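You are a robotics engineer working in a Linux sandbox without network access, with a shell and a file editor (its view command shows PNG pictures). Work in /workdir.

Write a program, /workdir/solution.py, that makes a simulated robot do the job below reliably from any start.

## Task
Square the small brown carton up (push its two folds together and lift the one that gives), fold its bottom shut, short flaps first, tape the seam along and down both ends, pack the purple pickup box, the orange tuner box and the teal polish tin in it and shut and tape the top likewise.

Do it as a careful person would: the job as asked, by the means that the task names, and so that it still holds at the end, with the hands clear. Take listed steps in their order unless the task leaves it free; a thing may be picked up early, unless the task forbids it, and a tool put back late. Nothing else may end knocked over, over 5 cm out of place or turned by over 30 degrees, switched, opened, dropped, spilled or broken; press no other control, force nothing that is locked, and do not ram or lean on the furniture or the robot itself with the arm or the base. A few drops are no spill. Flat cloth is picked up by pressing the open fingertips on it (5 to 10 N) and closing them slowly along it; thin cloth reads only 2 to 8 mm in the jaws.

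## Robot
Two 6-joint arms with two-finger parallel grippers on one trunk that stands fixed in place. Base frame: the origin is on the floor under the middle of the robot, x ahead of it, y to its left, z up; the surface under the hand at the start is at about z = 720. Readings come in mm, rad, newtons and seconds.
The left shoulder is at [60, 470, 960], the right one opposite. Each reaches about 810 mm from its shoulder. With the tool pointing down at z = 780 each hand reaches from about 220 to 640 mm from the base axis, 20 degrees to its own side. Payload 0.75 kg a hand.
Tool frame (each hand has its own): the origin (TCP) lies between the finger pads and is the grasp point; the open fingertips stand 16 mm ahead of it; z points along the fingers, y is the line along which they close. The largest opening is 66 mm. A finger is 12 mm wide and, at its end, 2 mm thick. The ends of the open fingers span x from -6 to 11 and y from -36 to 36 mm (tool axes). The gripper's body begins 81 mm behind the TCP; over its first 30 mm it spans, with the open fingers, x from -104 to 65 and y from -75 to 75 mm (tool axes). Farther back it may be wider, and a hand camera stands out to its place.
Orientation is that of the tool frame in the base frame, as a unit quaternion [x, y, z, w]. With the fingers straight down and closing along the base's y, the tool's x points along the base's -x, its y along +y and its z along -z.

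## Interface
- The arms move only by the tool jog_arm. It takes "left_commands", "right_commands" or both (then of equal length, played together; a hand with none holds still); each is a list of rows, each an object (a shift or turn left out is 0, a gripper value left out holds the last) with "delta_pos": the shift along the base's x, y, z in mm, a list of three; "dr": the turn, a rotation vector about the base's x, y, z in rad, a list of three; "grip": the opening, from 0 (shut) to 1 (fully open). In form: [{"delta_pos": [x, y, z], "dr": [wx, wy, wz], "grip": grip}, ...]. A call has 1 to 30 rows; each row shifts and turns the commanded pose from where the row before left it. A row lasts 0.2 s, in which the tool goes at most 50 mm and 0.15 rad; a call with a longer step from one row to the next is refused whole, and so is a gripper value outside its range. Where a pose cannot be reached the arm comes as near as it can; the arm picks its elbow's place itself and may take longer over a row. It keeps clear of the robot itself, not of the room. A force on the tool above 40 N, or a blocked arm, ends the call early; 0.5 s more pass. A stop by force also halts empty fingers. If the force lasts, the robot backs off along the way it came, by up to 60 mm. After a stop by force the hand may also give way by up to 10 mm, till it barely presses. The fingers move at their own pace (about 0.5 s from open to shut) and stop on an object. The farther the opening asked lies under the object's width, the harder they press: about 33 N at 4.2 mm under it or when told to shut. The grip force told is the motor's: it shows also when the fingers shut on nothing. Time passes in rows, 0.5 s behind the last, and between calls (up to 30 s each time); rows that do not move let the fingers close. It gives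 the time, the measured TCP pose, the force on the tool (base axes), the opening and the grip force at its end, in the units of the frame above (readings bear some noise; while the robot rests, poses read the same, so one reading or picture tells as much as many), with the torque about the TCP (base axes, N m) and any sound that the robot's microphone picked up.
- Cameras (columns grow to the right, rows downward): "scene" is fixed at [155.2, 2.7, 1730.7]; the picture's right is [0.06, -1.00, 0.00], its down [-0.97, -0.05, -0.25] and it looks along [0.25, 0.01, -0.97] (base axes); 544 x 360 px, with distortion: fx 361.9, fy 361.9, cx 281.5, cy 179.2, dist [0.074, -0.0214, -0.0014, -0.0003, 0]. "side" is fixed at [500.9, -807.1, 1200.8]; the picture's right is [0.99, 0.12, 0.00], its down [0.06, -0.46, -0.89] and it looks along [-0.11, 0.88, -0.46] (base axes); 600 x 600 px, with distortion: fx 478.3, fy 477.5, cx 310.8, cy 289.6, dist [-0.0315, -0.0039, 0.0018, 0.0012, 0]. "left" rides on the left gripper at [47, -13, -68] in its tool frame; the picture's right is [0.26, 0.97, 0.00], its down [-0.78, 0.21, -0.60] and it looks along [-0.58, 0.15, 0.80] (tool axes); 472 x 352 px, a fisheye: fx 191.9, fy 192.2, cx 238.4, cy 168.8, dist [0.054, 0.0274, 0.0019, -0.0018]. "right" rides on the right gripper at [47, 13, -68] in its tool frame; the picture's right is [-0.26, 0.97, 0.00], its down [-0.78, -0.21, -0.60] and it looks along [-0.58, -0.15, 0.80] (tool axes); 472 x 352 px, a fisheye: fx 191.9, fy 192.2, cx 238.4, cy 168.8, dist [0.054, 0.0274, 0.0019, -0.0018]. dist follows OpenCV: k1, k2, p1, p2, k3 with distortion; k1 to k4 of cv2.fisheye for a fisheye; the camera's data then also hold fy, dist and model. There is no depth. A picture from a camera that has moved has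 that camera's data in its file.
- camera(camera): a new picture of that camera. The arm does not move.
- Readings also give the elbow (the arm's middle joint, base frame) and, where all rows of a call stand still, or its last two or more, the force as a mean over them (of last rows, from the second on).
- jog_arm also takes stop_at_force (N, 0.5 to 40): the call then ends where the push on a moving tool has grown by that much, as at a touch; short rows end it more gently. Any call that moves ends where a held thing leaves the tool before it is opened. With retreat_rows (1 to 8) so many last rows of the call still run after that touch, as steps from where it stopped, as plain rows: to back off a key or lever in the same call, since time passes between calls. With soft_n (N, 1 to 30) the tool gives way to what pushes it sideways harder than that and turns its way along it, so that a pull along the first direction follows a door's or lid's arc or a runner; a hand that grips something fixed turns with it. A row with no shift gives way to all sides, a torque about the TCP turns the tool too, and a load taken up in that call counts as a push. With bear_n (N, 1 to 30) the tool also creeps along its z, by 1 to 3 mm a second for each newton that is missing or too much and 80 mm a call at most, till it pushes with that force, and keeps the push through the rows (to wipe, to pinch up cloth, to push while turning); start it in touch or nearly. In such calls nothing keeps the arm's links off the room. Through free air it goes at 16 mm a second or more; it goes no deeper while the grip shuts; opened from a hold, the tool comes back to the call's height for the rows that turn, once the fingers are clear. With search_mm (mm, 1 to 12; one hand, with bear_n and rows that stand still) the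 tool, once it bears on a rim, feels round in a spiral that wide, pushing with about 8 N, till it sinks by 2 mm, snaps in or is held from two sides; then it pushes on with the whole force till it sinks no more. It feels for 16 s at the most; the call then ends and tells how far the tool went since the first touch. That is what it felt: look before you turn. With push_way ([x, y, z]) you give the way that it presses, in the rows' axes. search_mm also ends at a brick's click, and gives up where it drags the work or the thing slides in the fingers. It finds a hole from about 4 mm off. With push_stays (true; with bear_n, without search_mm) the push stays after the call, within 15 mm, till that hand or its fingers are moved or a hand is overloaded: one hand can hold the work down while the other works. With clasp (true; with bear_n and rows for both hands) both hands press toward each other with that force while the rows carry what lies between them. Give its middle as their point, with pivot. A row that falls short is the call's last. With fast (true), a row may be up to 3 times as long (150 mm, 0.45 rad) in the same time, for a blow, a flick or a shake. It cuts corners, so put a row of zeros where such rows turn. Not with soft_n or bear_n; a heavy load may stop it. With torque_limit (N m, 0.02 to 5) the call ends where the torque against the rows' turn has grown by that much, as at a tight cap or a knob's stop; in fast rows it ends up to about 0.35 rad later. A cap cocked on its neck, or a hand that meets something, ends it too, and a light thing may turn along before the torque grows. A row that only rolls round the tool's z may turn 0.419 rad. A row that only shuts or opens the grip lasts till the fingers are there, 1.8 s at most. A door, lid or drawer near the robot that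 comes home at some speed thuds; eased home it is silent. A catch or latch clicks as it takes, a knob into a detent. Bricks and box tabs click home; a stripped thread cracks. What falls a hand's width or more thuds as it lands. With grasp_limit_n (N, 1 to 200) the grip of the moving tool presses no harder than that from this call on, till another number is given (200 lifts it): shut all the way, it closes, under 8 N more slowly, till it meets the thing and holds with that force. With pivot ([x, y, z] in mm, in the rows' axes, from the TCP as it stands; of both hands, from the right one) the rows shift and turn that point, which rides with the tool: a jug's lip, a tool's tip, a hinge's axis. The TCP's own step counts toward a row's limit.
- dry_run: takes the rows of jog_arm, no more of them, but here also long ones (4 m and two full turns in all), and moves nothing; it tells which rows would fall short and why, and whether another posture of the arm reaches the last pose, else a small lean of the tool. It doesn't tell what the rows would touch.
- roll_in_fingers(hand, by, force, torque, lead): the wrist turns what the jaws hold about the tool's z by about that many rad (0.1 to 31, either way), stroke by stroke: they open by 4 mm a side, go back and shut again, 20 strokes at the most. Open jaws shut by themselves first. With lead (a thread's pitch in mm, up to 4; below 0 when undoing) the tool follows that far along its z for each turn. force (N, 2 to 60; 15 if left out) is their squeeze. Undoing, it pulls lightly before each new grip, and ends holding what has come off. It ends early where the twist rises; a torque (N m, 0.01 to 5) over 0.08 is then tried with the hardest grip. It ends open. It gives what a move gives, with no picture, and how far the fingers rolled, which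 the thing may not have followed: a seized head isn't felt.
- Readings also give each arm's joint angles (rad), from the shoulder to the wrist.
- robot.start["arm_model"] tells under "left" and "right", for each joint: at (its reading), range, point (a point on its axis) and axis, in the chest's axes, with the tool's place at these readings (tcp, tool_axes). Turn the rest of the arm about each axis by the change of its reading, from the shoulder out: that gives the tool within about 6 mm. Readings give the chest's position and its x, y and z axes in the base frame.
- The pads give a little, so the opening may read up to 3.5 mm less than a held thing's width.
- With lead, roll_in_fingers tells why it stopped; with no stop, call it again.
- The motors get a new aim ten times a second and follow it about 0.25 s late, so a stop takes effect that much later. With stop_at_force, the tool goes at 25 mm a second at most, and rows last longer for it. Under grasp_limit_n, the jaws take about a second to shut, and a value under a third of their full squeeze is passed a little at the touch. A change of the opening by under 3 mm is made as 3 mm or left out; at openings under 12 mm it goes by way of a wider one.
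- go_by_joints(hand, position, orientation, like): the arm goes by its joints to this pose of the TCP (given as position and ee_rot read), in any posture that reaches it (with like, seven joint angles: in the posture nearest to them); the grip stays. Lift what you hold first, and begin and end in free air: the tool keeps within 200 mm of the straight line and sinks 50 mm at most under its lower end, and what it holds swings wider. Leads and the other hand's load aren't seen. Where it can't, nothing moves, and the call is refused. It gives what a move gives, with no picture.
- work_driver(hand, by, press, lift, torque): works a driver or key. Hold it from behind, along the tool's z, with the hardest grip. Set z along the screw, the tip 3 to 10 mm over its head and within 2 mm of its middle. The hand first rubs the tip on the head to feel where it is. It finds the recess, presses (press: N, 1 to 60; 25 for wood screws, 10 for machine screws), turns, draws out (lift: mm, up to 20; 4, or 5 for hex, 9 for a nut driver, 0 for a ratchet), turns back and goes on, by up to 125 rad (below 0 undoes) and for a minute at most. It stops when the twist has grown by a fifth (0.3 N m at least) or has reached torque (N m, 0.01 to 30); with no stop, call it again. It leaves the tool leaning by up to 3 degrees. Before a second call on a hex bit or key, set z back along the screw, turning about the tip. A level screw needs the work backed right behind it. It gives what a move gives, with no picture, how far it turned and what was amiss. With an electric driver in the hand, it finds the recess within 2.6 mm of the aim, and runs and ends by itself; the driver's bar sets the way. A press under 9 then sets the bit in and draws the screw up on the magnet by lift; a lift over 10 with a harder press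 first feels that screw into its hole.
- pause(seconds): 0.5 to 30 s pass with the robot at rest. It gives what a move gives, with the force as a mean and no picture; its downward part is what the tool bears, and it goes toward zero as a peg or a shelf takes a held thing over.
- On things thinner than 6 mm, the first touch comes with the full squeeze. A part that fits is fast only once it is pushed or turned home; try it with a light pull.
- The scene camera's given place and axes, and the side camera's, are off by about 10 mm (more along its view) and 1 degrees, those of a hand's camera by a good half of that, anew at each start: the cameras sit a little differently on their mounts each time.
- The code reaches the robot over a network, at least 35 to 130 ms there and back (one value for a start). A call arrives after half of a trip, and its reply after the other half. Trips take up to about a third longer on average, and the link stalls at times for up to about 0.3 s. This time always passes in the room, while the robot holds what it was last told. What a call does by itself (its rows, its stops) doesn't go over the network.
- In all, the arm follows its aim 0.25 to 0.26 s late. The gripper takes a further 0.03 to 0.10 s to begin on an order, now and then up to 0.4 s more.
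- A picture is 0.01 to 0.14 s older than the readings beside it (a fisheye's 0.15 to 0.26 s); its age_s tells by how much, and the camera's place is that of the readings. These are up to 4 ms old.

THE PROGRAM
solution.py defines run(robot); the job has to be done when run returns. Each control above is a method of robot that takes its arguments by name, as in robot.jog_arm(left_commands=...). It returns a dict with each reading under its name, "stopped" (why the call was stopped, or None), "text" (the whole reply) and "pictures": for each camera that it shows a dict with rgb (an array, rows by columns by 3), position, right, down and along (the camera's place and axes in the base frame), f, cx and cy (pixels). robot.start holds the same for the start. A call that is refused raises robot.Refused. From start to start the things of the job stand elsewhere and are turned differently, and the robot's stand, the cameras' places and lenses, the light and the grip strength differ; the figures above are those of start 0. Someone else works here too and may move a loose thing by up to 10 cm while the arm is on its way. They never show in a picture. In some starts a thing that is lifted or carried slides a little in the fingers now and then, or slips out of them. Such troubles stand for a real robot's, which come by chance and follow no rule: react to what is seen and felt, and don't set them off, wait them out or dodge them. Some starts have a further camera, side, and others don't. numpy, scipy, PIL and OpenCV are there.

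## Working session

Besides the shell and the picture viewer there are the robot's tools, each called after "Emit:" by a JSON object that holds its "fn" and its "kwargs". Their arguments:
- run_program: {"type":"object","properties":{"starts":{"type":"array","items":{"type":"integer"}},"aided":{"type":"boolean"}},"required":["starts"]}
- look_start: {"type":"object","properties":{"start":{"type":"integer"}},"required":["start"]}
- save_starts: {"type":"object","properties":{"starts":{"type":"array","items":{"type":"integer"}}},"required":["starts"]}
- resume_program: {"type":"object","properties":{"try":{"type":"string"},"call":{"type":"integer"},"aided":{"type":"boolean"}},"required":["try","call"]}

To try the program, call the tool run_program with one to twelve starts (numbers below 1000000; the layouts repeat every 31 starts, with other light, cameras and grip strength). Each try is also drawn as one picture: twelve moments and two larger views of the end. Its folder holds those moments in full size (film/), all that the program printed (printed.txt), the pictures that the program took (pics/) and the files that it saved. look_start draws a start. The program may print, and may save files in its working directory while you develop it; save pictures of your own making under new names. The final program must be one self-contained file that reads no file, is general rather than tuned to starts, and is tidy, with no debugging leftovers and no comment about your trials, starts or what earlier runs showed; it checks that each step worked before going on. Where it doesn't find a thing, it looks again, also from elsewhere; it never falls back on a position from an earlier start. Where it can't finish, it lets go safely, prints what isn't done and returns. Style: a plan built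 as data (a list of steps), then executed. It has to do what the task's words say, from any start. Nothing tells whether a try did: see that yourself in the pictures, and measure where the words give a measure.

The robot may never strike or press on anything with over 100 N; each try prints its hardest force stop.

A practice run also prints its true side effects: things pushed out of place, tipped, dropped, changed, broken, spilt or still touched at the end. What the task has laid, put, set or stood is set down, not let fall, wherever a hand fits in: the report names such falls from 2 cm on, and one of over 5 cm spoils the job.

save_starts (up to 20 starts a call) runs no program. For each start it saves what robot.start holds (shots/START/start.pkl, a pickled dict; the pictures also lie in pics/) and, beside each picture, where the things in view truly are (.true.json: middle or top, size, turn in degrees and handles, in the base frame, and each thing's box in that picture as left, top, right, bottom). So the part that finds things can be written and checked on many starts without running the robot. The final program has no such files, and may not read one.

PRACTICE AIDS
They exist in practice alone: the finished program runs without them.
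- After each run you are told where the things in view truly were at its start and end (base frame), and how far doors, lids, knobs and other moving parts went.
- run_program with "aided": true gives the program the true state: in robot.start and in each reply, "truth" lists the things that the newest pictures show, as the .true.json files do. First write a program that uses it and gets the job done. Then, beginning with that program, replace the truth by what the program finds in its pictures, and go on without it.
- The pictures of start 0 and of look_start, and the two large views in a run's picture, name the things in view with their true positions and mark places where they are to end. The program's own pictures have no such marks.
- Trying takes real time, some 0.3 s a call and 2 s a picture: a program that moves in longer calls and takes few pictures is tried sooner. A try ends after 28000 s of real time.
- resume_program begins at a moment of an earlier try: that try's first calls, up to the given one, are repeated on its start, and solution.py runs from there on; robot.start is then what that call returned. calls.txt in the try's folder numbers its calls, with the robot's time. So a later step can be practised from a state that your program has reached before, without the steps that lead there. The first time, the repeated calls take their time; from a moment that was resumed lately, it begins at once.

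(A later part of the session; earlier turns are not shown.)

```bash
cd /workdir && cat src/z_dev.py; cat mk.sh final.sh; ls tools; cat tools/strip.py; ls runs/108_start3118/pics | tail -70
```

```text
# ===== development harness =====
import builtins, glob, io, os, pickle, time, traceback
np.set_printoptions(precision=1, suppress=True, linewidth=200)
def log(*a):
    t = ' '.join(str(np.round(x, 1)) if isinstance(x, (float, np.floating)) else str(x) for x in a)
    t = re.sub(r'\s+', ' ', t).replace('[ ', '[').replace(' ]', ']'); t = re.sub(r'\.([\] ])', r'\1', t).replace('-0 ', '0 ').replace('-0]', '0]')
    with open('log.txt', 'a') as f: builtins.print(SPY.n, t, file=f)
print = log
class _P(pickle.Pickler):
    def persistent_id(s, o):
        if isinstance(o, Spy): return 'robot'
        if isinstance(o, type) and globals().get(o.__name__) is o: return o.__name__
class _U(pickle.Unpickler):
    def persistent_load(s, i): return globals().get('SPY') if i == 'robot' else globals()[i]
def dumps(o): f = io.BytesIO(); _P(f).dump(o); return f.getvalue()
def loads(b): return _U(io.BytesIO(b)).load()
class Spy:
    def __init__(s, robot): s.r, s.n, s.truth, s.start, s.Refused, s.job, s.shots = robot, 0, {}, robot.start, robot.Refused, None, []; s.take(robot.start)
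    def take(s, r):
        for t in r.get('truth') or []:
            k = t['name'].replace('small brown ', ''); old = s.truth.get(k)
            if old and 'centre' in t and not k.startswith(('carton', 'red')) and norm(vec(*t['centre']) - old['centre']) > 12 and not any(h.holds for h in s.job.hands): s.moved = getattr(s, 'moved', []) + [(s.n, k)]
            s.truth[k] = dict(t, n=s.n)
    def __getattr__(s, name):
        if name not in ('jog_arm', 'camera', 'pause', 'go_by_joints'): raise AttributeError(name)
        def call(**k):
            try: r = getattr(s.r, name)(**k)
            except s.Refused as e: s.n += 1; log('  REFUSED', name, str(e)[:150]); raise
            s.n += 1; s.take(r)
            extra = [l for l in r['text'].split('\n') if l and not l.startswith(('clock', 'left_', 'right_', 'chest', 'left joints', 'right joints', 'stops so far', 'stopped in'))]
            if name != 'camera' and (extra or r['stopped'] and 'as was asked' not in r['stopped']): log('  !', (r['stopped'] or '')[:110], ' '.join(extra)[:160])
            if name == 'camera' and s.job:
                pickle.dump((r['pictures'][k['camera']], s.truth, dumps(s.job.hands)), open('s%04d_%s.pkl' % (s.n, k['camera']), 'wb'))
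            return r
        return call
NAMES = {'carton': 'carton', 'board': 'order board', 'purple box': 'purple pickup box', 'orange box': 'orange tuner box', 'tin': 'teal polish tin', 'gun': 'red tape gun'}
def true_carton(T, shear=90, still=False):
    ALL = T
    T = {k[7:]: t for k, t in T.items() if k.startswith('carton ') and 'pivot' in t}
    n = max(t.get('n', 0) for t in T.values()); T = {k: t for k, t in T.items() if t.get('n', 0) == n or still}
    th = [180 - t['now'] if k == 'back wall' else t['now'] for k, t in T.items() if k.endswith('wall')]
    m = Carton(vec(0, 0, 0), np.eye(3), th[0] if th else shear, np.zeros((2, 4))); A, B = [], []; g = m.slant; o = np.cross(g, Z)
    for k, t in T.items():
        w = k.split()
        if w[1] == 'wall': p, ax = m.at(*{'right': (1, -1), 'back': (1, 1), 'left': (-1, 1)}[w[0]]), Z
        else:
            e = 1 if w[1] == 'bottom' else -1; m.bends[(e + 1) // 2, ['front', 'right', 'back', 'left'].index(w[0])] = t['now']
            p, ax = {'front': (m.at(0, -1, e * 50.5) - Y * 1.7, -X), 'back': (m.at(0, 1, e * 50.5) + Y * 1.7, X), 'right': (m.at(1, 0, e * 47) + o * 1.7, -g), 'left': (m.at(-1, 0, e * 47) - o * 1.7, g)}[w[0]]; ax = ax * e
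        A += [p - ax * 30, p + ax * 30]; B += [vec(*t['pivot']) - vec(*t['axis']) * 30, vec(*t['pivot']) + vec(*t['axis']) * 30]
    A, B = np.array(A), np.array(B)
    if np.linalg.svd(A - A.mean(0))[1][1] < 10: return true_carton(ALL, shear, True) if not still else m
    R = Rotation.align_vectors(B - B.mean(0), A - A.mean(0))[0].as_matrix()
    if abs(R[2, 2]) > 0.7 and R[:, 0] @ heading(-55) < 0: return Carton(B.mean(0) - R @ A.mean(0), R * (-1, -1, 1), m.shear, np.roll(m.bends, 2, 1))
    return Carton(B.mean(0) - R @ A.mean(0), R, m.shear, m.bends)
def true_things(t):
    out = {'carton': true_carton(t, still=True)}
    for k, o in {**goods(), 'board': Block(vec(0, 0, TABLE + 4.5), np.eye(3), vec(150, 290, 9), 'any'), 'gun': Gun(vec(0, 0, TABLE + 29), np.eye(3))}.items():
        if NAMES[k] in t: out[k] = o.placed(vec(*t[NAMES[k]]['centre']), t[NAMES[k]]['yaw'])
    return out

def gauge(job, p=None):
    if not hasattr(job, 'shift0'):
        T = true_things(SPY.truth); ks = [k for k in ('carton', 'board') if k in T]; job.shift0 = np.mean([(job.things[k].middle - T[k].middle) * (1, 1, 0) for k in ks[:1]], 0)
    return job.shift0
def truth_of(job, name):
    if name == 'carton': t = true_carton(SPY.truth, job.carton.shear)
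    else:
        T = SPY.truth[NAMES[name]]; t = job.things[name].placed(vec(*T['centre']), T['yaw']); t.middle[2] = T['centre'][2]; t.tilt = T['tilt']
    t.middle = t.middle + getattr(job, 'shift0', 0); return t
def told(c):
    tip = np.degrees(np.arccos(np.abs(c.axes[2]).max()))
    return 'C%s d%.0f%s th%.0f%s' % (c.middle.round().astype(int), c.yaw, ' tip%.0f' % tip if tip > 1.5 else '', c.shear, ''.join(' %s%s' % (n, b.round().astype(int)) for n, b in zip('TB', c.bends) if np.abs(b).max() > 2.5 and b.min() < 87))
def sh(job, tag='', *hands):
    log(tag, *['%s e%s f%s%s' % (h.name[0], (h.at.p - h.goal.p).round(), h.force.round(), ' o%.0f' % h.gap if h.gap < 65 else '') for h in hands], told(truth_of(job, 'carton')) if SPY.truth and 'carton' in job.things else '')
def rs(job, tag):
    if not SPY.truth: return
    c = truth_of(job, 'carton'); way = unit(at_height(job.carton.axes[:, 0], 0)); F = np.array([way, Z]); o = []
    P = [c.at(a, b) for a in (-1, 1) for b in (-1, 1)]; pair = max((P[0], P[3]), (P[1], P[2]), key=lambda p: norm(p[0] - p[1]) * (1 if c.shear < 90 else -1)); pair = sorted(pair, key=lambda p: p @ way)
    for h, p in zip(job.hands, pair): o += [h.name[0], 'tip%s e%s f%s' % ((F @ (h.at.point(TIP_HIGH) - p)).round(), (F @ h.miss).round(), (F @ h.force).round())]
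    log(tag, *o, 'z', np.sort([p[2] - TABLE for p in P])[:2].round(), 'near %.0f' % (pair[0][2] - TABLE), 'th%.0f' % c.shear, 'x%.0f' % (job.left.miss @ np.cross(Z, way)))
def gun_true(t, guess):
    from scipy.optimize import least_squares
    c = vec(*t['centre']); hv = vec(*t['handles'][0]) - c
    def res(r):
        R = guess @ rotation(r); u = R[:, 0]
        return np.r_[R @ vec(-93.8, -18.2, 0) - hv, np.degrees(np.arccos(np.clip(R[2, 2], -1, 1))) - t['tilt'], 2 * np.hypot(u[0], u[1]) * wrap(azimuth(u) - t['yaw']), (np.abs(R[2]) @ vec(307, 125, 58) - np.diff(t['foot_top_z'])) / 2, r / 100]
    return Gun(c, guess @ rotation(least_squares(res, np.zeros(3)).x))
def true_gun(job):
    h = job.right; g = gun_true(SPY.truth['red tape gun'], (h.held.carried(h.at) if h.held else job.things.get('gun', job.gun_home)).axes); return replace(g, middle=g.middle + job.shift0)
def rg(job, tag):
    if not SPY.truth: return log(tag)
    h = job.right; g = true_gun(job); c = truth_of(job, 'carton'); T = -at_height(c.axes[:, 0], 0); F = np.array([T, np.cross(T, Z), Z]); r = F @ (g.point(*Gun.ROLLER) - c.middle - Z * 52.3); G = g.within(h.at)
    e = turn_between(held_gun(PITCH).axes, G.axes) @ G.axes
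    log(re.sub(r'\.\d+|,', '', str(tag)), 'R%s L%.0f t%.0f y%.0f' % (r.round(), np.degrees(np.arctan2(-g.axes[:, 0] @ T, -g.axes[2, 0])), np.degrees(g.axes[2, 2]), np.degrees(g.axes[:, 2] @ T)), 'in', (G.point(*Gun.GRIP) @ G.axes).round(), e.round(), 'e%s f%s o%.0f' % ((F @ h.miss).round(), (F @ h.force).round(), h.gap), 'C%s d%.0f' % (c.middle[:2].round(), c.yaw), c.bends[c.upper_end, ::2].round() if c.bends[c.upper_end, ::2].min() < 88 else '')
def rf(job, tag):
    if not SPY.truth: return log(tag)
    t, h, g = SPY.truth['red tape gun'], job.right, job.things['gun']
    log(tag, np.r_[g.middle[:2], g.yaw, g.axes[2, 1:] * 10].round() if tag == 'found' else 'p%s e%s f%s o%.0f' % (h.at.p.round(), h.miss.round(), h.force.round(), h.gap), 'T', vec(*t['centre'], t['yaw'], t['tilt']), 'H', vec(*t['handles'][0]), '' if t['n'] >= SPY.n - 3 else 'old')
def ri(job, tag, h, name):
    if not SPY.truth: return log(tag)
    t = SPY.truth[NAMES[name]]; c = truth_of(job, 'carton'); m = vec(*t['centre']) + job.shift0; F = turn(Z, c.yaw)
    log(tag, h.name[0], 'e%s f%s o%.0f' % (h.miss.round(), h.force.round(), h.gap), 'in', (h.at.R.T @ (m - h.at.p)).round(), 'C', ((m - c.middle) @ F).round()[:2], 'z', t['foot_top_z'], 'tilt', t['tilt'], 'dy%.0f' % wrap(t['yaw'] - azimuth(h.at.R[:, 1]) + 90, 180), 'C%s d%.0f' % (c.middle[:2].round(), c.yaw), '' if t['n'] == SPY.n else 'old')
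def noted(job, name, found, result):
    if not SPY.truth or name != 'carton' and NAMES[name] not in SPY.truth: return log('  look', name, 'm%.2f n%d' % (result.match, result.count), told(found) if name == 'carton' else found.middle.round())
    if not hasattr(job, 'shift0'): return
    if name == 'gun' and job.right.held:
        t = true_gun(job); return log('  look gun m%.2f n%d' % (result.match, result.count), 'roller err', ((found.point(*Gun.ROLLER) - t.point(*Gun.ROLLER)) @ t.axes).round(), (turn_between(t.axes, found.axes) @ t.axes).round())
    t = truth_of(job, name); e = np.r_[(found.middle - t.middle)[:2], 0 if name == 'tin' else wrap(found.yaw - t.yaw, 180)]
    log('  look', name[:6], 'm%.2f n%d' % (result.match, result.count), 'err', e.round(), *(('th%.0f' % (found.shear - t.shear), '' if t.lying else (found.bends - t.bends)[t.upper_end].round(), told(t)) if name == 'carton' else ()))
Job.noted = noted
def noted_trouble(job, e):
    log('TROUBLE', '' if isinstance(e, Trouble) else 'CRASH ' + repr(e), [(f.name, f.lineno) for f in traceback.extract_tb(e.__traceback__)[1:5]], getattr(SPY, 'moved', '')); job.views(*job.hands); sh(job, '', *job.hands)
Job.noted_trouble = noted_trouble
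def run(robot):
    global SPY
    SPY = Spy(robot); job = SPY.job = Job(SPY); first = 0; marks = {}
    for f in glob.glob('/workdir/runs/%s/marks.pkl' % globals().get('RESUME', 'none')):
        for n, (k, blob, truth) in pickle.load(open(f, 'rb')).items():
            old = loads(blob)
            if abs(old.reply['clock'] - robot.start['clock']) < 3 and all(norm(h.reading.p - g.reading.p) < 1 for h, g in zip(old.hands, job.hands)) and n:
                SPY.n, first, SPY.job, SPY.truth = n, k, old, {**truth, **{k: dict(t, n=n) for k, t in SPY.truth.items()}}; marks = {m: v for m, v in pickle.load(open(f, 'rb')).items() if m <= n}; log('resumed', f, k)
    job = SPY.job
    try:
        for k, (what, do, *arguments) in list(enumerate(PLAN))[first:globals().get('LAST')]:
            job.reply = {key: v for key, v in job.reply.items() if key != 'pictures'}; marks[SPY.n] = (k, dumps(job), dict(SPY.truth)); pickle.dump(marks, open('marks.pkl', 'wb'))
            t0 = time.process_time(); log('==', k, what, 't%d' % job.reply['clock'])
            if not globals().get('RETRY'): do(job, *arguments)
            elif not attempt(job, what, do, *arguments): raise Trouble('gave up')
            if k == 0 and SPY.truth:
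                T = true_things(SPY.truth); gauge(job); log('  gauge', job.shift0, *[n[0] + str(np.r_[(t.middle - T[n].middle - job.shift0)[:2], 0 if n == 'tin' else wrap(t.yaw - T[n].yaw, 180)].round()) for n, t in job.things.items() if n in T])
        job.reply = {key: v for key, v in job.reply.items() if key != 'pictures'}; marks[SPY.n] = (k + 1, dumps(job), dict(SPY.truth)); pickle.dump(marks, open('marks.pkl', 'wb'))
        log('== end t%d cpu%d' % (job.reply['clock'], time.process_time()), getattr(SPY, 'moved', ''))
    except Exception as e:
        log('FAILED', repr(e) if isinstance(e, Trouble) else traceback.format_exc()[-500:], [(f.name, f.lineno) for f in traceback.extract_tb(e.__traceback__)[2:5]], getattr(SPY, 'moved', '')); job.views(*job.hands); sh(job, '', *job.hands)
#!/bin/bash
cd /workdir; cat src/[a-z]_*.py dev/x.py > solution.py; python3 -m py_compile solution.py
#!/bin/bash
# the clean program: the source without the harness and its log lines
cd /workdir; cat src/[a-y]_*.py | grep -vE '^\s*(sh|rg|ri|rs|rf|log)\(|\.noted(_trouble)?\(|# dev$' > solution.py; python3 -m py_compile solution.py && wc -l solution.py
chroma.py
closeups.pkl
common.py
drift.py
env.py
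env2.py
env3.py
env4.py
env5.py
first.sh
fitk.py
flaps.py
guns.pkl
last.sh
layouts.py
log.sh
m_drop.py
marks.py
mock.py
mock_x.py
mockall.sh
mont.py
packs.py
passes.py
pic.py
raw.py
rips.py
show.py
stages.py
strip.py
sub.py
sum.sh
t_back.py
t_cal.py
t_cal2.py
t_close.py
t_close2.py
t_design.py
t_eq.py
t_fall.py
t_fc.py
t_fetch.py
t_find.py
t_first.py
t_fk.py
t_fork.py
t_fork2.py
t_fork3.py
t_gun.py
t_gun2.py
t_gun3.py
t_gun4.py
t_gun5.py
t_gun6.py
t_hand.py
t_lay.py
t_near.py
t_near2.py
t_near3.py
t_near4.py
t_near5.py
t_near_tin.py
t_open.py
t_out.py
t_pack.py
t_pk.py
t_pl.py
t_reg.py
t_sag.py
t_sat.py
t_set.py
t_set2.py
t_sf.py
t_sf2.py
t_sf3.py
t_sf4.py
t_spot.py
t_survey.py
t_tin.py
t_top.py
t_tube.py
t_turn.py
t_wb.py
t_x.py
t_y.py
tape.sh
tape2.py
tape3.py
tops.py
undef.py
up.py
v.sh
verify.py
walls.py
zoom.py
"""strip.py RUN_startN cam first last [step] : the program's own pictures between two picture numbers, cropped round the carton"""
import sys
argv = sys.argv; exec(open('/workdir/tools/verify.py').read().split('if __name__')[0])
P = [p for p in load('/workdir/runs/' + argv[1]) if p[1] in argv[2].split(',') and int(argv[3]) <= p[0] <= int(argv[4])][::int(argv[5]) if len(argv) > 5 else 1]
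c, r = (eval(argv[6]), int(argv[7])) if len(argv) > 7 else ((400, -120, 780), 110)
T = []
for p in P:
    t = crop(p, c, r if p[1] != 'side' else r * 1.5, (240, 200)); cv2.putText(t, '%d %s' % p[:2], (2, 12), 0, 0.45, (255, 255, 255), 1); T.append(t)
T += [T[0] * 0] * (-len(T) % 6); cv2.imwrite('/workdir/view/m.png', np.vstack([np.hstack(T[k:k + 6]) for k in range(0, len(T), 6)])); print(len(P))
860_scene.json
860_scene.png
865_scene.json
865_scene.png
877_scene.json
877_scene.png
878_scene.json
878_scene.png
883_scene.json
883_scene.png
884_left.json
884_left.png
885_right.json
885_right.png
890_scene.json
890_scene.png
891_right.json
891_right.png
895_right.json
895_right.png
912_scene.json
912_scene.png
914_scene.json
914_scene.png
915_right.json
915_right.png
918_right.json
918_right.png
921_right.json
921_right.png
924_right.json
924_right.png
934_scene.json
934_scene.png
935_right.json
935_right.png
938_right.json
938_right.png
941_right.json
941_right.png
944_right.json
944_right.png
957_scene.json
957_scene.png
958_right.json
958_right.png
961_right.json
961_right.png
964_right.json
964_right.png
967_right.json
967_right.png
970_scene.json
970_scene.png
971_right.json
971_right.png
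972_scene.json
972_scene.png
977_scene.json
977_scene.png
978_left.json
978_left.png
979_right.json
979_right.png
984_scene.json
984_scene.png
985_right.json
985_right.png
989_right.json
989_right.png
```

```bash
cd /workdir && cat src/c_vision.py src/d_things.py
```

```text
# ---------------------------------------------------------------------------------------------------------------------
# Vision: cameras, and the fit of outline models to the edges in their pictures
# ---------------------------------------------------------------------------------------------------------------------
@dataclass
class Camera:
    place: np.ndarray
    axes: np.ndarray
    focal: np.ndarray
    centre: np.ndarray
    dist: np.ndarray
    fisheye: bool

    @classmethod
    def of(cls, picture):
        u, _, vt = np.linalg.svd(np.column_stack([picture['right'], picture['down'], picture['along']]))
        return cls(vec(*picture['position']), u @ vt, vec(picture['f'], picture.get('fy', picture['f'])),
                   vec(picture['cx'], picture['cy']), vec(*picture.get('dist', [0] * 5)),
                   picture.get('model') == 'fisheye')

    def moved(self, by, about=None):
        """The camera shifted by the first three values and turned by the last three, about itself or a point."""
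        about, turned = self.place if about is None else about, rotation(by[3:6])
        return replace(self, place=about + by[:3] + turned @ (self.place - about), axes=turned @ self.axes)

    def pixel(self, points):
        q, k = (points - self.place) @ self.axes, self.dist
        if self.fisheye:
            r = norm(q[..., :2]) + 1e-9
            t = np.arctan2(r, q[..., 2])
            d = q[..., :2] * (t * np.polyval([*k[3::-1], 1], np.minimum(t * t, 3)) / r)[..., None]
        else:
            d = q[..., :2] / np.maximum(q[..., 2:], 1e-3)
            x, y = d[..., 0], d[..., 1]
            r2 = np.minimum(x * x + y * y, 2)
            skew = np.stack([2 * k[2] * x * y + k[3] * (r2 + 2 * x * x), k[2] * (r2 + 2 * y * y) + 2 * k[3] * x * y], -1)
            d = d * np.polyval([k[4], k[1], k[0], 1], r2)[..., None] + skew
        return d * self.focal + self.centre

    def ray(self, pixels):
        want = (np.asarray(pixels, float) - self.centre) / self.focal
        d = want.copy()
        for _ in range(25):
            r = norm(d)[..., None] + 1e-9
            q = np.concatenate([d * np.sin(r) / r, np.cos(r)] if self.fisheye else [d, np.ones_like(r)], -1)
            way = unit(q) @ self.axes.T
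            d = d + 0.6 * (want - (self.pixel(self.place + way * 100) - self.centre) / self.focal)
        return way

    def on_level(self, pixels, z):
        way = self.ray(pixels)
        return self.place + way * ((z - self.place[2]) / way[..., 2])[..., None]


def sample(image, pixels):
    """The image's values at pixel positions of any shape; zero outside it."""
    flat = np.clip(pixels, -1e4, 1e4).astype(np.float32).reshape(-1, 2)
    padded = np.resize(flat, (-(-len(flat) // 1024), 1024, 2))
    values = cv2.remap(image, padded, None, cv2.INTER_LINEAR).reshape(-1, *image.shape[2:])
    return values[:len(flat)].reshape(pixels.shape[:-1] + image.shape[2:])


def above(value, level, softness):
    return np.clip((value - level) / softness + 0.5, 0, 1)


class View:
    """A picture with its camera, and which of its pixels are not taken up by the robot."""

    def __init__(self, picture):
        self.given = self.camera = Camera.of(picture)
        self.rgb, self.hand, self.told = picture['rgb'], None, None
        red, green, blue = np.log(cv2.GaussianBlur(self.rgb.astype(np.float32), (0, 0), 0.7) + 6).transpose(2, 0, 1)
        self.tone, self.redness, self.yellowness = (red + green + blue) / 3, red - green, green - blue
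        self.marks = np.dstack([self.tone, 2.0 * self.yellowness - 2.4 * self.redness, 0.5 * (red - blue)])
        self.usable = np.zeros(self.tone.shape, np.float32)
        self.usable[3:-3, 3:-3] = 1
        if self.camera.fisheye:
            rows, columns = np.indices(self.tone.shape)
            self.usable *= np.hypot(columns - self.camera.centre[0], rows - self.camera.centre[1]) < 226

    def leave_out(self, points, margin=3):
        """Ignore the pixels covered by the convex body with these corners."""
        pairs = (points[:, None] + points[None]).reshape(-1, 3) / 2
        ahead = pairs[unit(pairs - self.camera.place) @ self.camera.axes[:, 2] > 0.15]
        if len(ahead):
            hull = cv2.convexHull(np.round(self.camera.pixel(ahead)).astype(np.int32))
            cv2.fillPoly(self.usable, [hull], 0)
            cv2.polylines(self.usable, [hull], True, 0, 2 * margin + 1)

    @cached_property
    def colours(self):
        """How much each pixel is of each named colour, from 0 to 1, judged against the table's own colour."""
        x, y = np.meshgrid(np.arange(220, 590, 8.0), np.arange(-600, 380, 8.0))
        pixels = self.camera.pixel(np.dstack([x, y, np.full_like(x, TABLE)]))
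        planes = np.dstack([self.tone, self.redness, self.yellowness])
        seen = sample(planes, pixels)[sample(self.usable, pixels) > 0.99]
        seen = seen if len(seen) > 50 else planes[self.usable > 0]
        tone, redness, yellowness = np.median(seen, axis=0)
        r, y = (self.redness - redness) / (redness + yellowness), (self.yellowness - yellowness) / (redness + yellowness)
        hue = np.degrees(np.arctan2(self.yellowness, self.redness) - np.percentile(np.arctan2(seen[:, 2], seen[:, 1]), 36))
        maps = {'card': above(hue, 3.8, 4) * above(r + y, -0.45, 0.2) * above(-hue, -25, 5),
                'purple': above(-y, 0.65, 0.3) * above(r, -0.45, 0.2),
                'orange': above(r + y, 0.55, 0.4) * above(y, 0.2, 0.2),
                'red': above(r - y, 0.52, 0.3) * above(r, 0.15, 0.15),
                'white': above(-r - y, 0.35, 0.2) * above(self.tone - tone, 0.4, 0.2),
                'grey': above(-r - y, 0.25, 0.3)}
        maps['any'] = np.max(list(maps.values()), axis=0)
        weakest = np.log(self.rgb.min(2) + 6.0)
        maps['pale'] = above(weakest - cv2.GaussianBlur(weakest, (0, 0), 4), 0.08, 0.16)
        return {name: share.astype(np.float32) for name, share in maps.items()}

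    def edge_strength(self, pixels, normals, offsets):
        """How much like an edge the picture is, from 0 to 1, at the offsets across each piece of outline."""
        along = normals[..., ::-1] * (1, -1)
        grid = pixels[:, None] + normals[:, None] * offsets[:, None]
        change = sum(sample(self.marks, grid + (along * a + normals * 0.8)[:, None])
                     - sample(self.marks, grid + (along * a - normals * 0.8)[:, None]) for a in (-3, -1, 1, 3)) / 4
        size = norm(change)
        crest = (size >= np.roll(size, 1, 1)) & (size >= np.roll(size, -1, 1))
        crest[:, 0] = crest[:, -1] = False
        return crest * size ** 2 / (size ** 2 + 0.07 ** 2) * (sample(self.usable, grid) > 0.99)


@dataclass
class Outline:
    """Straight edges that may show in a picture, and the parallelograms that may hide them."""
    edges: np.ndarray
    faces: np.ndarray

    def __add__(self, other):
        return Outline(np.concatenate([self.edges, other.edges]), np.concatenate([self.faces, other.faces]))

    @classmethod
    def of_box(cls, box):
        corners = box.corners()
        return cls(corners[BOX_EDGES], corners[BOX_FACES])

    @classmethod
    def of_rounded(cls, box, eye):
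        """A box with rounded edges, which shows only its silhouette; the other edges shrink to nothing."""
        outline, local = cls.of_box(box), (eye - box.middle) @ box.axes
        for k, (i, j) in enumerate(BOX_EDGES):
            facing = (local * CORNERS[i] > box.size / 2)[CORNERS[i] == CORNERS[j]]
            if facing.sum() != 1:
                outline.edges[k, 1] = outline.edges[k, 0]
        return outline

    @classmethod
    def of_drum(cls, middle, axes, radius, length, eye):
        """A cylinder along the third of the axes, as seen from the eye."""
        local = (eye - middle) @ axes
        graze = np.degrees(np.arccos(min(1, radius / (norm(local[:2]) + 1e-9))))
        angles = azimuth(local) + np.r_[np.arange(0, 360, 22.5), graze, -graze]
        ring = np.column_stack([cosd(angles), sind(angles)]) @ axes[:, :2].T * radius
        low, high = middle + ring - axes[:, 2] * length / 2, middle + ring + axes[:, 2] * length / 2
        i, j = np.arange(16), np.arange(1, 17) % 16
        edges = [np.stack(pair, 1) for pair in ((low[i], low[j]), (high[i], high[j]), (low[16:], high[16:]))]
        caps = [rim[k:16:4] for rim in (low, high) for k in range(4)]
        return cls(np.concatenate(edges), np.concatenate([np.stack([low[i], low[j], high[j], high[i]], 1), caps]))

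    def points(self, which, share):
        return self.edges[which, 0] + (self.edges[which, 1] - self.edges[which, 0]) * share[:, None]

    def hides(self, eye, points):
        origin, a, b = self.faces[:, 0], self.faces[:, 1] - self.faces[:, 0], self.faces[:, 3] - self.faces[:, 0]
        normal, way = np.cross(a, b), points - eye
        reach = ((origin - eye) * normal).sum(1) / (way @ normal.T + 1e-9)
        hit = eye + way[:, None] * reach[..., None] - origin
        area = (normal ** 2).sum(1)
        u, v = (hit * np.cross(b, normal)).sum(2) / area, (hit * np.cross(normal, a)).sum(2) / area
        ahead = (reach > 0) & ((1 - reach) * norm(way)[:, None] > 4)
        return (ahead & (u > 0) & (u < 1) & (v > 0) & (v < 1)).any(1)

    def pieces(self, view, camera, step=7, everywhere=False):
        """The pieces of the edges that show: their edge, their place along it, their pixel and their normal."""
        ends = camera.pixel(self.edges)
        counts = np.clip(np.round(norm(ends[:, 1] - ends[:, 0]) / step), 1, 40).astype(int)
        which = np.repeat(np.arange(len(counts)), counts)
        share = np.concatenate([(np.arange(n) + 0.5) / n for n in counts])
        points = self.points(which, share)
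        pixels = camera.pixel(points)
        along = camera.pixel(self.points(which, share + 0.01)) - pixels
        shown = ((sample(view.usable, pixels) > 0.99) | everywhere) & ~self.hides(camera.place, points)
        shown &= norm(along) * 100 / counts[which] > 1.5
        return which[shown], share[shown], pixels[shown], unit(along[shown, ::-1] * (1, -1))


@dataclass
class Fit:
    values: np.ndarray
    match: float
    count: int
    doubt: np.ndarray
    score: float


def fit(model, guess, spread, blurs=(4, 3, 2, 1.5, 1, 0.8, 0.7), start=None):
    """Move the model's values, known to within the spread, till its outlines lie on edges.

    The model gives a list of (view, camera, outline) for any values. The blurs, in pixels, narrow round by round."""
    guess, spread = np.array(guess, float), np.array(spread, float)
    values, free = np.array(guess if start is None else start, float), np.flatnonzero(spread)
    for blur in blurs:
        nudged = [model(values + np.eye(len(values))[i] * spread[i] * 0.01) for i in free]
        offsets = np.linspace(-1, 1, 4 * int(2.5 * blur + 1) + 1) * int(2.5 * blur + 1)
        normal, pull, found = np.eye(len(free)), (guess - values)[free] / spread[free], [np.zeros(0)]
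        for k, (view, camera, outline) in enumerate(model(values)):
            which, share, pixels, normals = outline.pieces(view, camera)
            if not len(which):
                continue
            likely = view.edge_strength(pixels, normals, offsets) * np.exp(-0.5 * (offsets / blur) ** 2)
            total = likely.sum(1)
            miss = likely @ offsets / (total + 1e-9)
            slope = np.array([((m[k][1].pixel(m[k][2].points(which, share)) - pixels) * normals).sum(1) * 100
                              for m in nudged]).T
            weight = total / (total + 0.25) / (blur ** 2 + 0.5)
            normal, pull = normal + slope.T @ (slope * weight[:, None]), pull + slope.T @ (weight * miss)
            found.append(np.minimum(total, 1))
        values[free] += np.linalg.solve(normal, pull) * spread[free]
    found, doubt = np.concatenate(found), np.zeros(len(values))
    doubt[free] = np.sqrt(np.diag(np.linalg.inv(normal))) * spread[free]
    score = np.log((found + 0.15) / 0.4).sum() - 0.5 * (((values - guess)[free] / spread[free]) ** 2).sum()
    return Fit(values, found.sum() / max(len(found), 1), len(found), doubt, score)


def slab(a, b, length, width):
    """The distance from a rectangle in a thing's top, below zero inside it."""
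    return lambda u, v: np.maximum(np.abs(u - a) - length / 2, np.abs(v - b) - width / 2)


def disc(a, b, radius):
    return lambda u, v: np.hypot(u - a, v - b) - radius


def locate(view, paint, z, around, radius, yaws, cell=3.0):
    """For each yaw: how well and where, at the height z, the patches of colour stand out from what is round them."""
    reach = np.arange(-70, 71) * cell
    u, v = np.meshgrid(reach, reach)
    half = int(max(np.hypot(u, v)[shape(u, v) < 15].max() for _, shape in paint) / cell) + 1
    u, v = np.meshgrid(*[np.arange(-half, half + 1) * cell] * 2)
    x, y = np.meshgrid(*[np.arange(-int(radius / cell) - half, int(radius / cell) + half + 1) * cell] * 2)
    pixels = view.camera.pixel(at_height(around, z) + x[..., None] * X + y[..., None] * Y)
    maps = {name: (sample(view.colours[name], pixels) - 0.15) * sample(view.usable, pixels) for name, _ in paint}
    peaks = []
    for yaw in yaws:
        score = 0
        for name, shape in paint:
            d = shape(u * cosd(yaw) + v * sind(yaw), v * cosd(yaw) - u * sind(yaw))
            inside, ring = d < 0, (d > 2) & (d < 15)
            kernel = (inside / inside.sum() - ring / ring.sum()) / len(paint)
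            score = score + cv2.matchTemplate(maps[name], kernel.astype(np.float32), cv2.TM_CCORR)
        row, column = np.unravel_index(score.argmax(), score.shape)
        peaks.append((score[row, column], yaw, at_height(around, z) + vec(x[0, column + half], y[row + half, 0], 0)))
    return peaks


# ---------------------------------------------------------------------------------------------------------------------
# The things of the job
# ---------------------------------------------------------------------------------------------------------------------
LONG, SHORT, FLAP, CARD, TAPE = 210.0, 140.0, 70.0, 3.5, 48.0
LONG_HINGE, SHORT_HINGE = 50.5, 47.0
TOP, BOTTOM = 0, 1
FRONT, RIGHT, BACK, LEFT = range(4)


@dataclass
class Thing:
    middle: np.ndarray
    axes: np.ndarray
    spread, weight = (10, 10, 3), 1.0

    @property
    def yaw(self):
        return azimuth(self.axes[:, 0])

    def moved(self, by):
        """Shifted by the first two values and turned about the upright by the third."""
        return replace(self, middle=self.middle + at_height(by, 0), axes=turn(Z, by[2]) @ self.axes)

    def placed(self, place, yaw):
        return self.moved([*(place - self.middle)[:2], yaw - self.yaw])

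    def laid(self, level=TABLE):
        """The thing as it would lie flat beneath its place."""
        return replace(self, middle=at_height(self.middle, level + self.size[2] / 2), axes=turn(Z, self.yaw))

    def rivals(self, views):
        """Poses from which to fit the thing, where edges near its own may mislead."""
        return [self]

    def point(self, *local):
        return self.middle + self.axes @ vec(*local)

    def within(self, pose):
        """The thing in the axes of a tool at the pose."""
        return replace(self, middle=pose.R.T @ (self.middle - pose.p), axes=pose.R.T @ self.axes)

    def carried(self, pose):
        return replace(self, middle=pose.point(self.middle), axes=pose.R @ self.axes)

    def holding(self, grip, moved):
        """The hand's pose that brings the thing, held at the grip, to where the moved one is."""
        turned = moved.axes @ self.axes.T
        return Pose(moved.middle + turned @ (grip.p - self.middle), turned @ grip.R)


@dataclass
class Block(Thing):
    """A box of goods, whose top has a pale strip and a round logo, or the board that the goods lie on."""
    size: np.ndarray
    colour: str

    def boxes(self):
        return [Box(self.middle, self.axes, self.size)]

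    def paint(self):
        def label(u, v):
            return np.minimum(strip(u, v), logo(u, v))

        length, width, _ = self.size
        top = slab(0, 0, length, width)
        if self.colour == 'any':
            return [('any', top)]
        strip, logo = slab(0, width * 3 / 8, length, width / 4), disc(-length / 3, -width / 10, width / 4)
        return [(self.colour, lambda u, v: np.maximum(top(u, v), -label(u, v))), ('pale', label)]

    def outline(self, eye):
        outline = Outline.of_box(self.boxes()[0])
        if self.colour != 'any':
            strip = [self.point(*self.size * (end, 0.25, 0.5)) for end in (-0.5, 0.5)]
            outline.edges = np.concatenate([outline.edges, [strip]])
        return outline


@dataclass
class Tin(Block):
    def rivals(self, views):
        return [self.moved([x, y, 0]) for x, y in product((0, -12, 12), repeat=2)]

    def paint(self):
        return [('grey', disc(0, 0, self.size[0] / 2))]

    def outline(self, eye):
        outline = Outline.of_drum(self.middle, self.axes, self.size[0] / 2, self.size[2], eye)
        lid = [self.point(21 * cosd(angle), 21 * sind(angle), self.size[2] / 2) for angle in range(0, 361, 24)]
        outline.edges = np.concatenate([outline.edges, list(zip(lid, lid[1:]))])
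        return outline


@dataclass
class Gun(Thing):
    """The tape gun. Its first axis runs from the handle to the roller, its third along the roller."""
    size, weight = vec(307, 125, 58), 4.5
    ROLL, HANDLE, ROLLER, GRIP = vec(38.4, 8.4, 0), vec(-84, -18, 0), vec(142.5, -51, 0), vec(-46, -18, -4)
    FACE, BREADTH = (-22, -18, 13), 21.2
    SIDE_PLATE = np.array([(-38, -30, -27), (-38, 25, -27), (66, 25, -27), (150, -42, -27), (142, -55, -27)])
    RESTING = [(np.eye(3), 29), (turn(X, 180), 28), (turn(Y, -22) @ turn(X, -90), 49), (turn(Y, -7) @ turn(X, 90), 45)]

    def moved(self, by):
        """Six values shift it and turn it about the grip, in its own axes."""
        if len(by) == 3:
            return super().moved(by)
        axes = self.axes @ rotation(by[3:])
        return Gun(self.point(*self.GRIP + by[:3]) - axes @ self.GRIP, axes)

    def swivelled(self, angle):
        turned = self.moved([0, 0, angle])
        return turned.moved([*(self.point(*self.ROLL) - turned.point(*self.ROLL))[:2], 0])

    def red_handle(self, views):
        """How many of a dozen points on the handle show red in the views, less those that show another colour."""
        points = np.array([self.point(*self.HANDLE + (along, 0, 10)) for along in range(-55, 56, 10)])
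        pixels = [view.camera.pixel(points) for view in views]
        return sum((sample(view.colours['red'], at) * 2 - 1) @ sample(view.usable, at) for view, at in zip(views, pixels))

    def rivals(self, views):
        best = max(sorted(range(-180, 180, 2), key=abs), key=lambda angle: self.swivelled(angle).red_handle(views))
        return [self.swivelled(best + angle) for angle in (0, 4, -4)]

    def boxes(self):
        return [Box(self.point(*middle), self.axes, vec(*size)) for middle, size in (
            (self.HANDLE, (140, 24, 36)), (self.ROLL, (110, 110, 58)), ((125, -40, 0), (60, 46, 58)))]

    def bodies(self):
        """The corners of the convex parts that are strongly coloured: handle, roll, and the roller with the tape to it."""
        rims = np.array([heading(angle) + Z * side for angle, side in product(range(0, 360, 20), (-1, 1))])
        parts = (self.HANDLE + CORNERS * (63, 9, 15), self.ROLL + rims * (53, 53, 22.5),
                 np.concatenate([self.ROLLER + rims * (11, 11, 22.5), self.ROLL + rims[:2] * (0, 0, 22.5)]))
        return [self.middle + part @ self.axes.T for part in parts]

    def paint(self):
        return [('red', disc(*self.ROLL[:2], 36)), ('red', slab(*self.HANDLE[:2], 130, 26))]

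    def outline(self, eye):
        hub = Outline.of_drum(self.point(*self.ROLL + 23.5 * Z), self.axes, 36.6, 0, eye)
        return (Outline.of_drum(self.point(*self.ROLL), self.axes, 54, 47, eye) + Outline(hub.edges[:16], hub.faces[:0])
                + Outline.of_drum(self.point(*self.ROLLER), self.axes, 12, 49, eye)
                + Outline.of_rounded(Box(self.point(*self.HANDLE), self.axes, vec(127, 19, 30)), eye))


@dataclass
class Carton(Thing):
    """Its axes run along the front wall, from front to back and to the bottom end. Shear is the angle at its folds.

    Bends holds how far the flaps are folded in: by end (top, bottom) and by wall (front, right, back, left)."""
    shear: float
    bends: np.ndarray
    tape: bool = False

    @property
    def slant(self):
        return self.axes @ vec(cosd(self.shear), sind(self.shear), 0)

    @property
    def upper_end(self):
        return BOTTOM if self.axes[2, 2] > 0 else TOP

    @property
    def upper_bends(self):
        return self.bends[self.upper_end]

    @property
    def lying(self):
        return self.axes[2, 1] > 0.7

    @property
    def flat(self):
        return self.shear < 10

    @property
    def spread(self):
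        return Thing.spread + (() if self.flat else (6,) if self.lying else (5, 8, 8, 8, 8))

    def moved(self, by):
        """Five further values change the shear and the bends of the upper flaps. A lying front wall stays put."""
        carton = super().moved(by)
        if len(by) > 3:
            fold, carton.shear, carton.bends = carton.at(-1, -1), self.shear + by[3], self.bends.copy()
            carton.bends[self.upper_end, :len(by) - 4] += by[4:]
            if self.lying:
                carton.middle = carton.middle + fold - carton.at(-1, -1)
        return carton

    def at(self, along, across, height=0):
        """A point by its shares of the half length and half width, and by mm toward the bottom end."""
        return self.middle + self.axes[:, 0] * along * LONG / 2 + self.slant * across * SHORT / 2 + self.axes[:, 2] * height

    def faces(self):
        """The four walls, then the flaps of the top and the bottom; the first side of a flap is its hinge."""
        corners, down = [self.at(*c) for c in ((-1, -1), (1, -1), (1, 1), (-1, 1))], self.axes[:, 2]
        walls, flaps = [], {-1: [], 1: []}
        for k in range(4):
            along = unit(corners[(k + 1) % 4] - corners[k])
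            out = np.cross(along, down)
            a, b = corners[k] + (out - along) * CARD / 2, corners[(k + 1) % 4] + (out + along) * CARD / 2
            half = down * (SHORT_HINGE if k % 2 else LONG_HINGE)
            walls.append([a - half, b - half, b + half, a + half])
            for end, bend in zip((-1, 1), self.bends[:, k]):
                leaf = FLAP * (down * end * cosd(bend) - out * sind(bend))
                c, d = a + along * 4 + half * end, b - along * 4 + half * end
                flaps[end].append([c, d, d + leaf, c + leaf])
        return np.array(walls + flaps[-1] + flaps[1])

    def hinge(self, wall, end=None):
        """The middle of a flap's hinge, at the upper end unless another is named, and the way out through its wall."""
        faces = self.faces()
        a, b, _, c = faces[wall]
        return faces[4 + 4 * (self.upper_end if end is None else end) + wall, :2].mean(0), unit(np.cross(b - a, c - a))

    def sheared(self, shear):
        return self.moved([0, 0, 0, shear - self.shear])

    def bent(self, *bends):
        return replace(self.moved([0, 0, 0, 0, *(bends - self.upper_bends)]), tape=False)

    def sealed(self):
        return replace(self.bent(90, 90, 90, 90), tape=True)

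    def rivals(self, views):
        """Folded long flaps may be taped down or may have sprung up, which looks much alike from above."""
        folded = not self.lying and self.upper_bends[[FRONT, BACK]].max() > 42
        return [self, self.sealed(), self.bent(52, 87, 52, 87)] if folded else [self]

    def hull(self):
        corners = (self.faces().reshape(-1, 3) - self.middle) @ self.axes
        return Box(self.point(*(corners.max(0) + corners.min(0)) / 2), self.axes, np.ptp(corners, axis=0) + CARD)

    def boxes(self):
        def panel(face):
            u, v = face[1] - face[0], face[3] - face[0]
            return Box(face.mean(0), unit(np.array([u, v, np.cross(u, v)])).T, vec(norm(u), norm(v), 2 * CARD))

        return [panel(face) for face in self.faces()]

    def paint(self):
        return [('card', slab(0, 0, LONG + SHORT, 2 * (LONG_HINGE + FLAP)))]

    def outline(self, eye):
        faces = self.faces()
        edges = np.stack([faces, np.roll(faces, -1, 1)], 2)
        creased, loose = self.bends.ravel() > 15, np.repeat(self.bends[:, [FRONT, BACK]].min(1) < 82, 4)
        tape = [[self.at(end, side * TAPE / SHORT) + Z * (LONG_HINGE + CARD / 2) for end in (-1, 1)] for side in (-1, 1)]
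        return Outline(np.concatenate([edges[:4, 1], edges[4:, 1:][loose].reshape(-1, 2, 3), edges[4:, 0][creased],
                                       np.array(tape)[:2 * self.tape]]), faces)


def flat_carton():
    return Carton(vec(0, 0, TABLE + 6), np.column_stack([X, Z, -Y]), 2.0, np.zeros((2, 4)))


def standing_carton(x, y, yaw, upper_end):
    up = 1 if upper_end == BOTTOM else -1
    bends = np.zeros((2, 4)) if upper_end == BOTTOM else np.array([[0.0] * 4, [90.0] * 4])
    return Carton(vec(x, y, TABLE + LONG_HINGE + (FLAP if upper_end == BOTTOM else CARD / 2)),
                  np.column_stack([heading(yaw), heading(yaw + 90) * up, Z * up]), 90.0, bends)


def order_board():
    return Block(vec(0, 0, TABLE + 4.5), np.eye(3), vec(150, 290, 9), 'any')


def goods():
    def on_board(kind, size, colour):
        return kind(vec(0, 0, TABLE + 9 + size[2] / 2), np.eye(3), vec(*size), colour)

    return {'purple box': on_board(Block, (100, 55, 40), 'purple'), 'orange box': on_board(Block, (95, 50, 45), 'orange'),
            'tin': on_board(Tin, (52, 52, 50), 'grey')}


def outline_of(things, eye):
    outlines = [thing.outline(eye) for thing in things]
    return sum(outlines[1:], outlines[0])
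```

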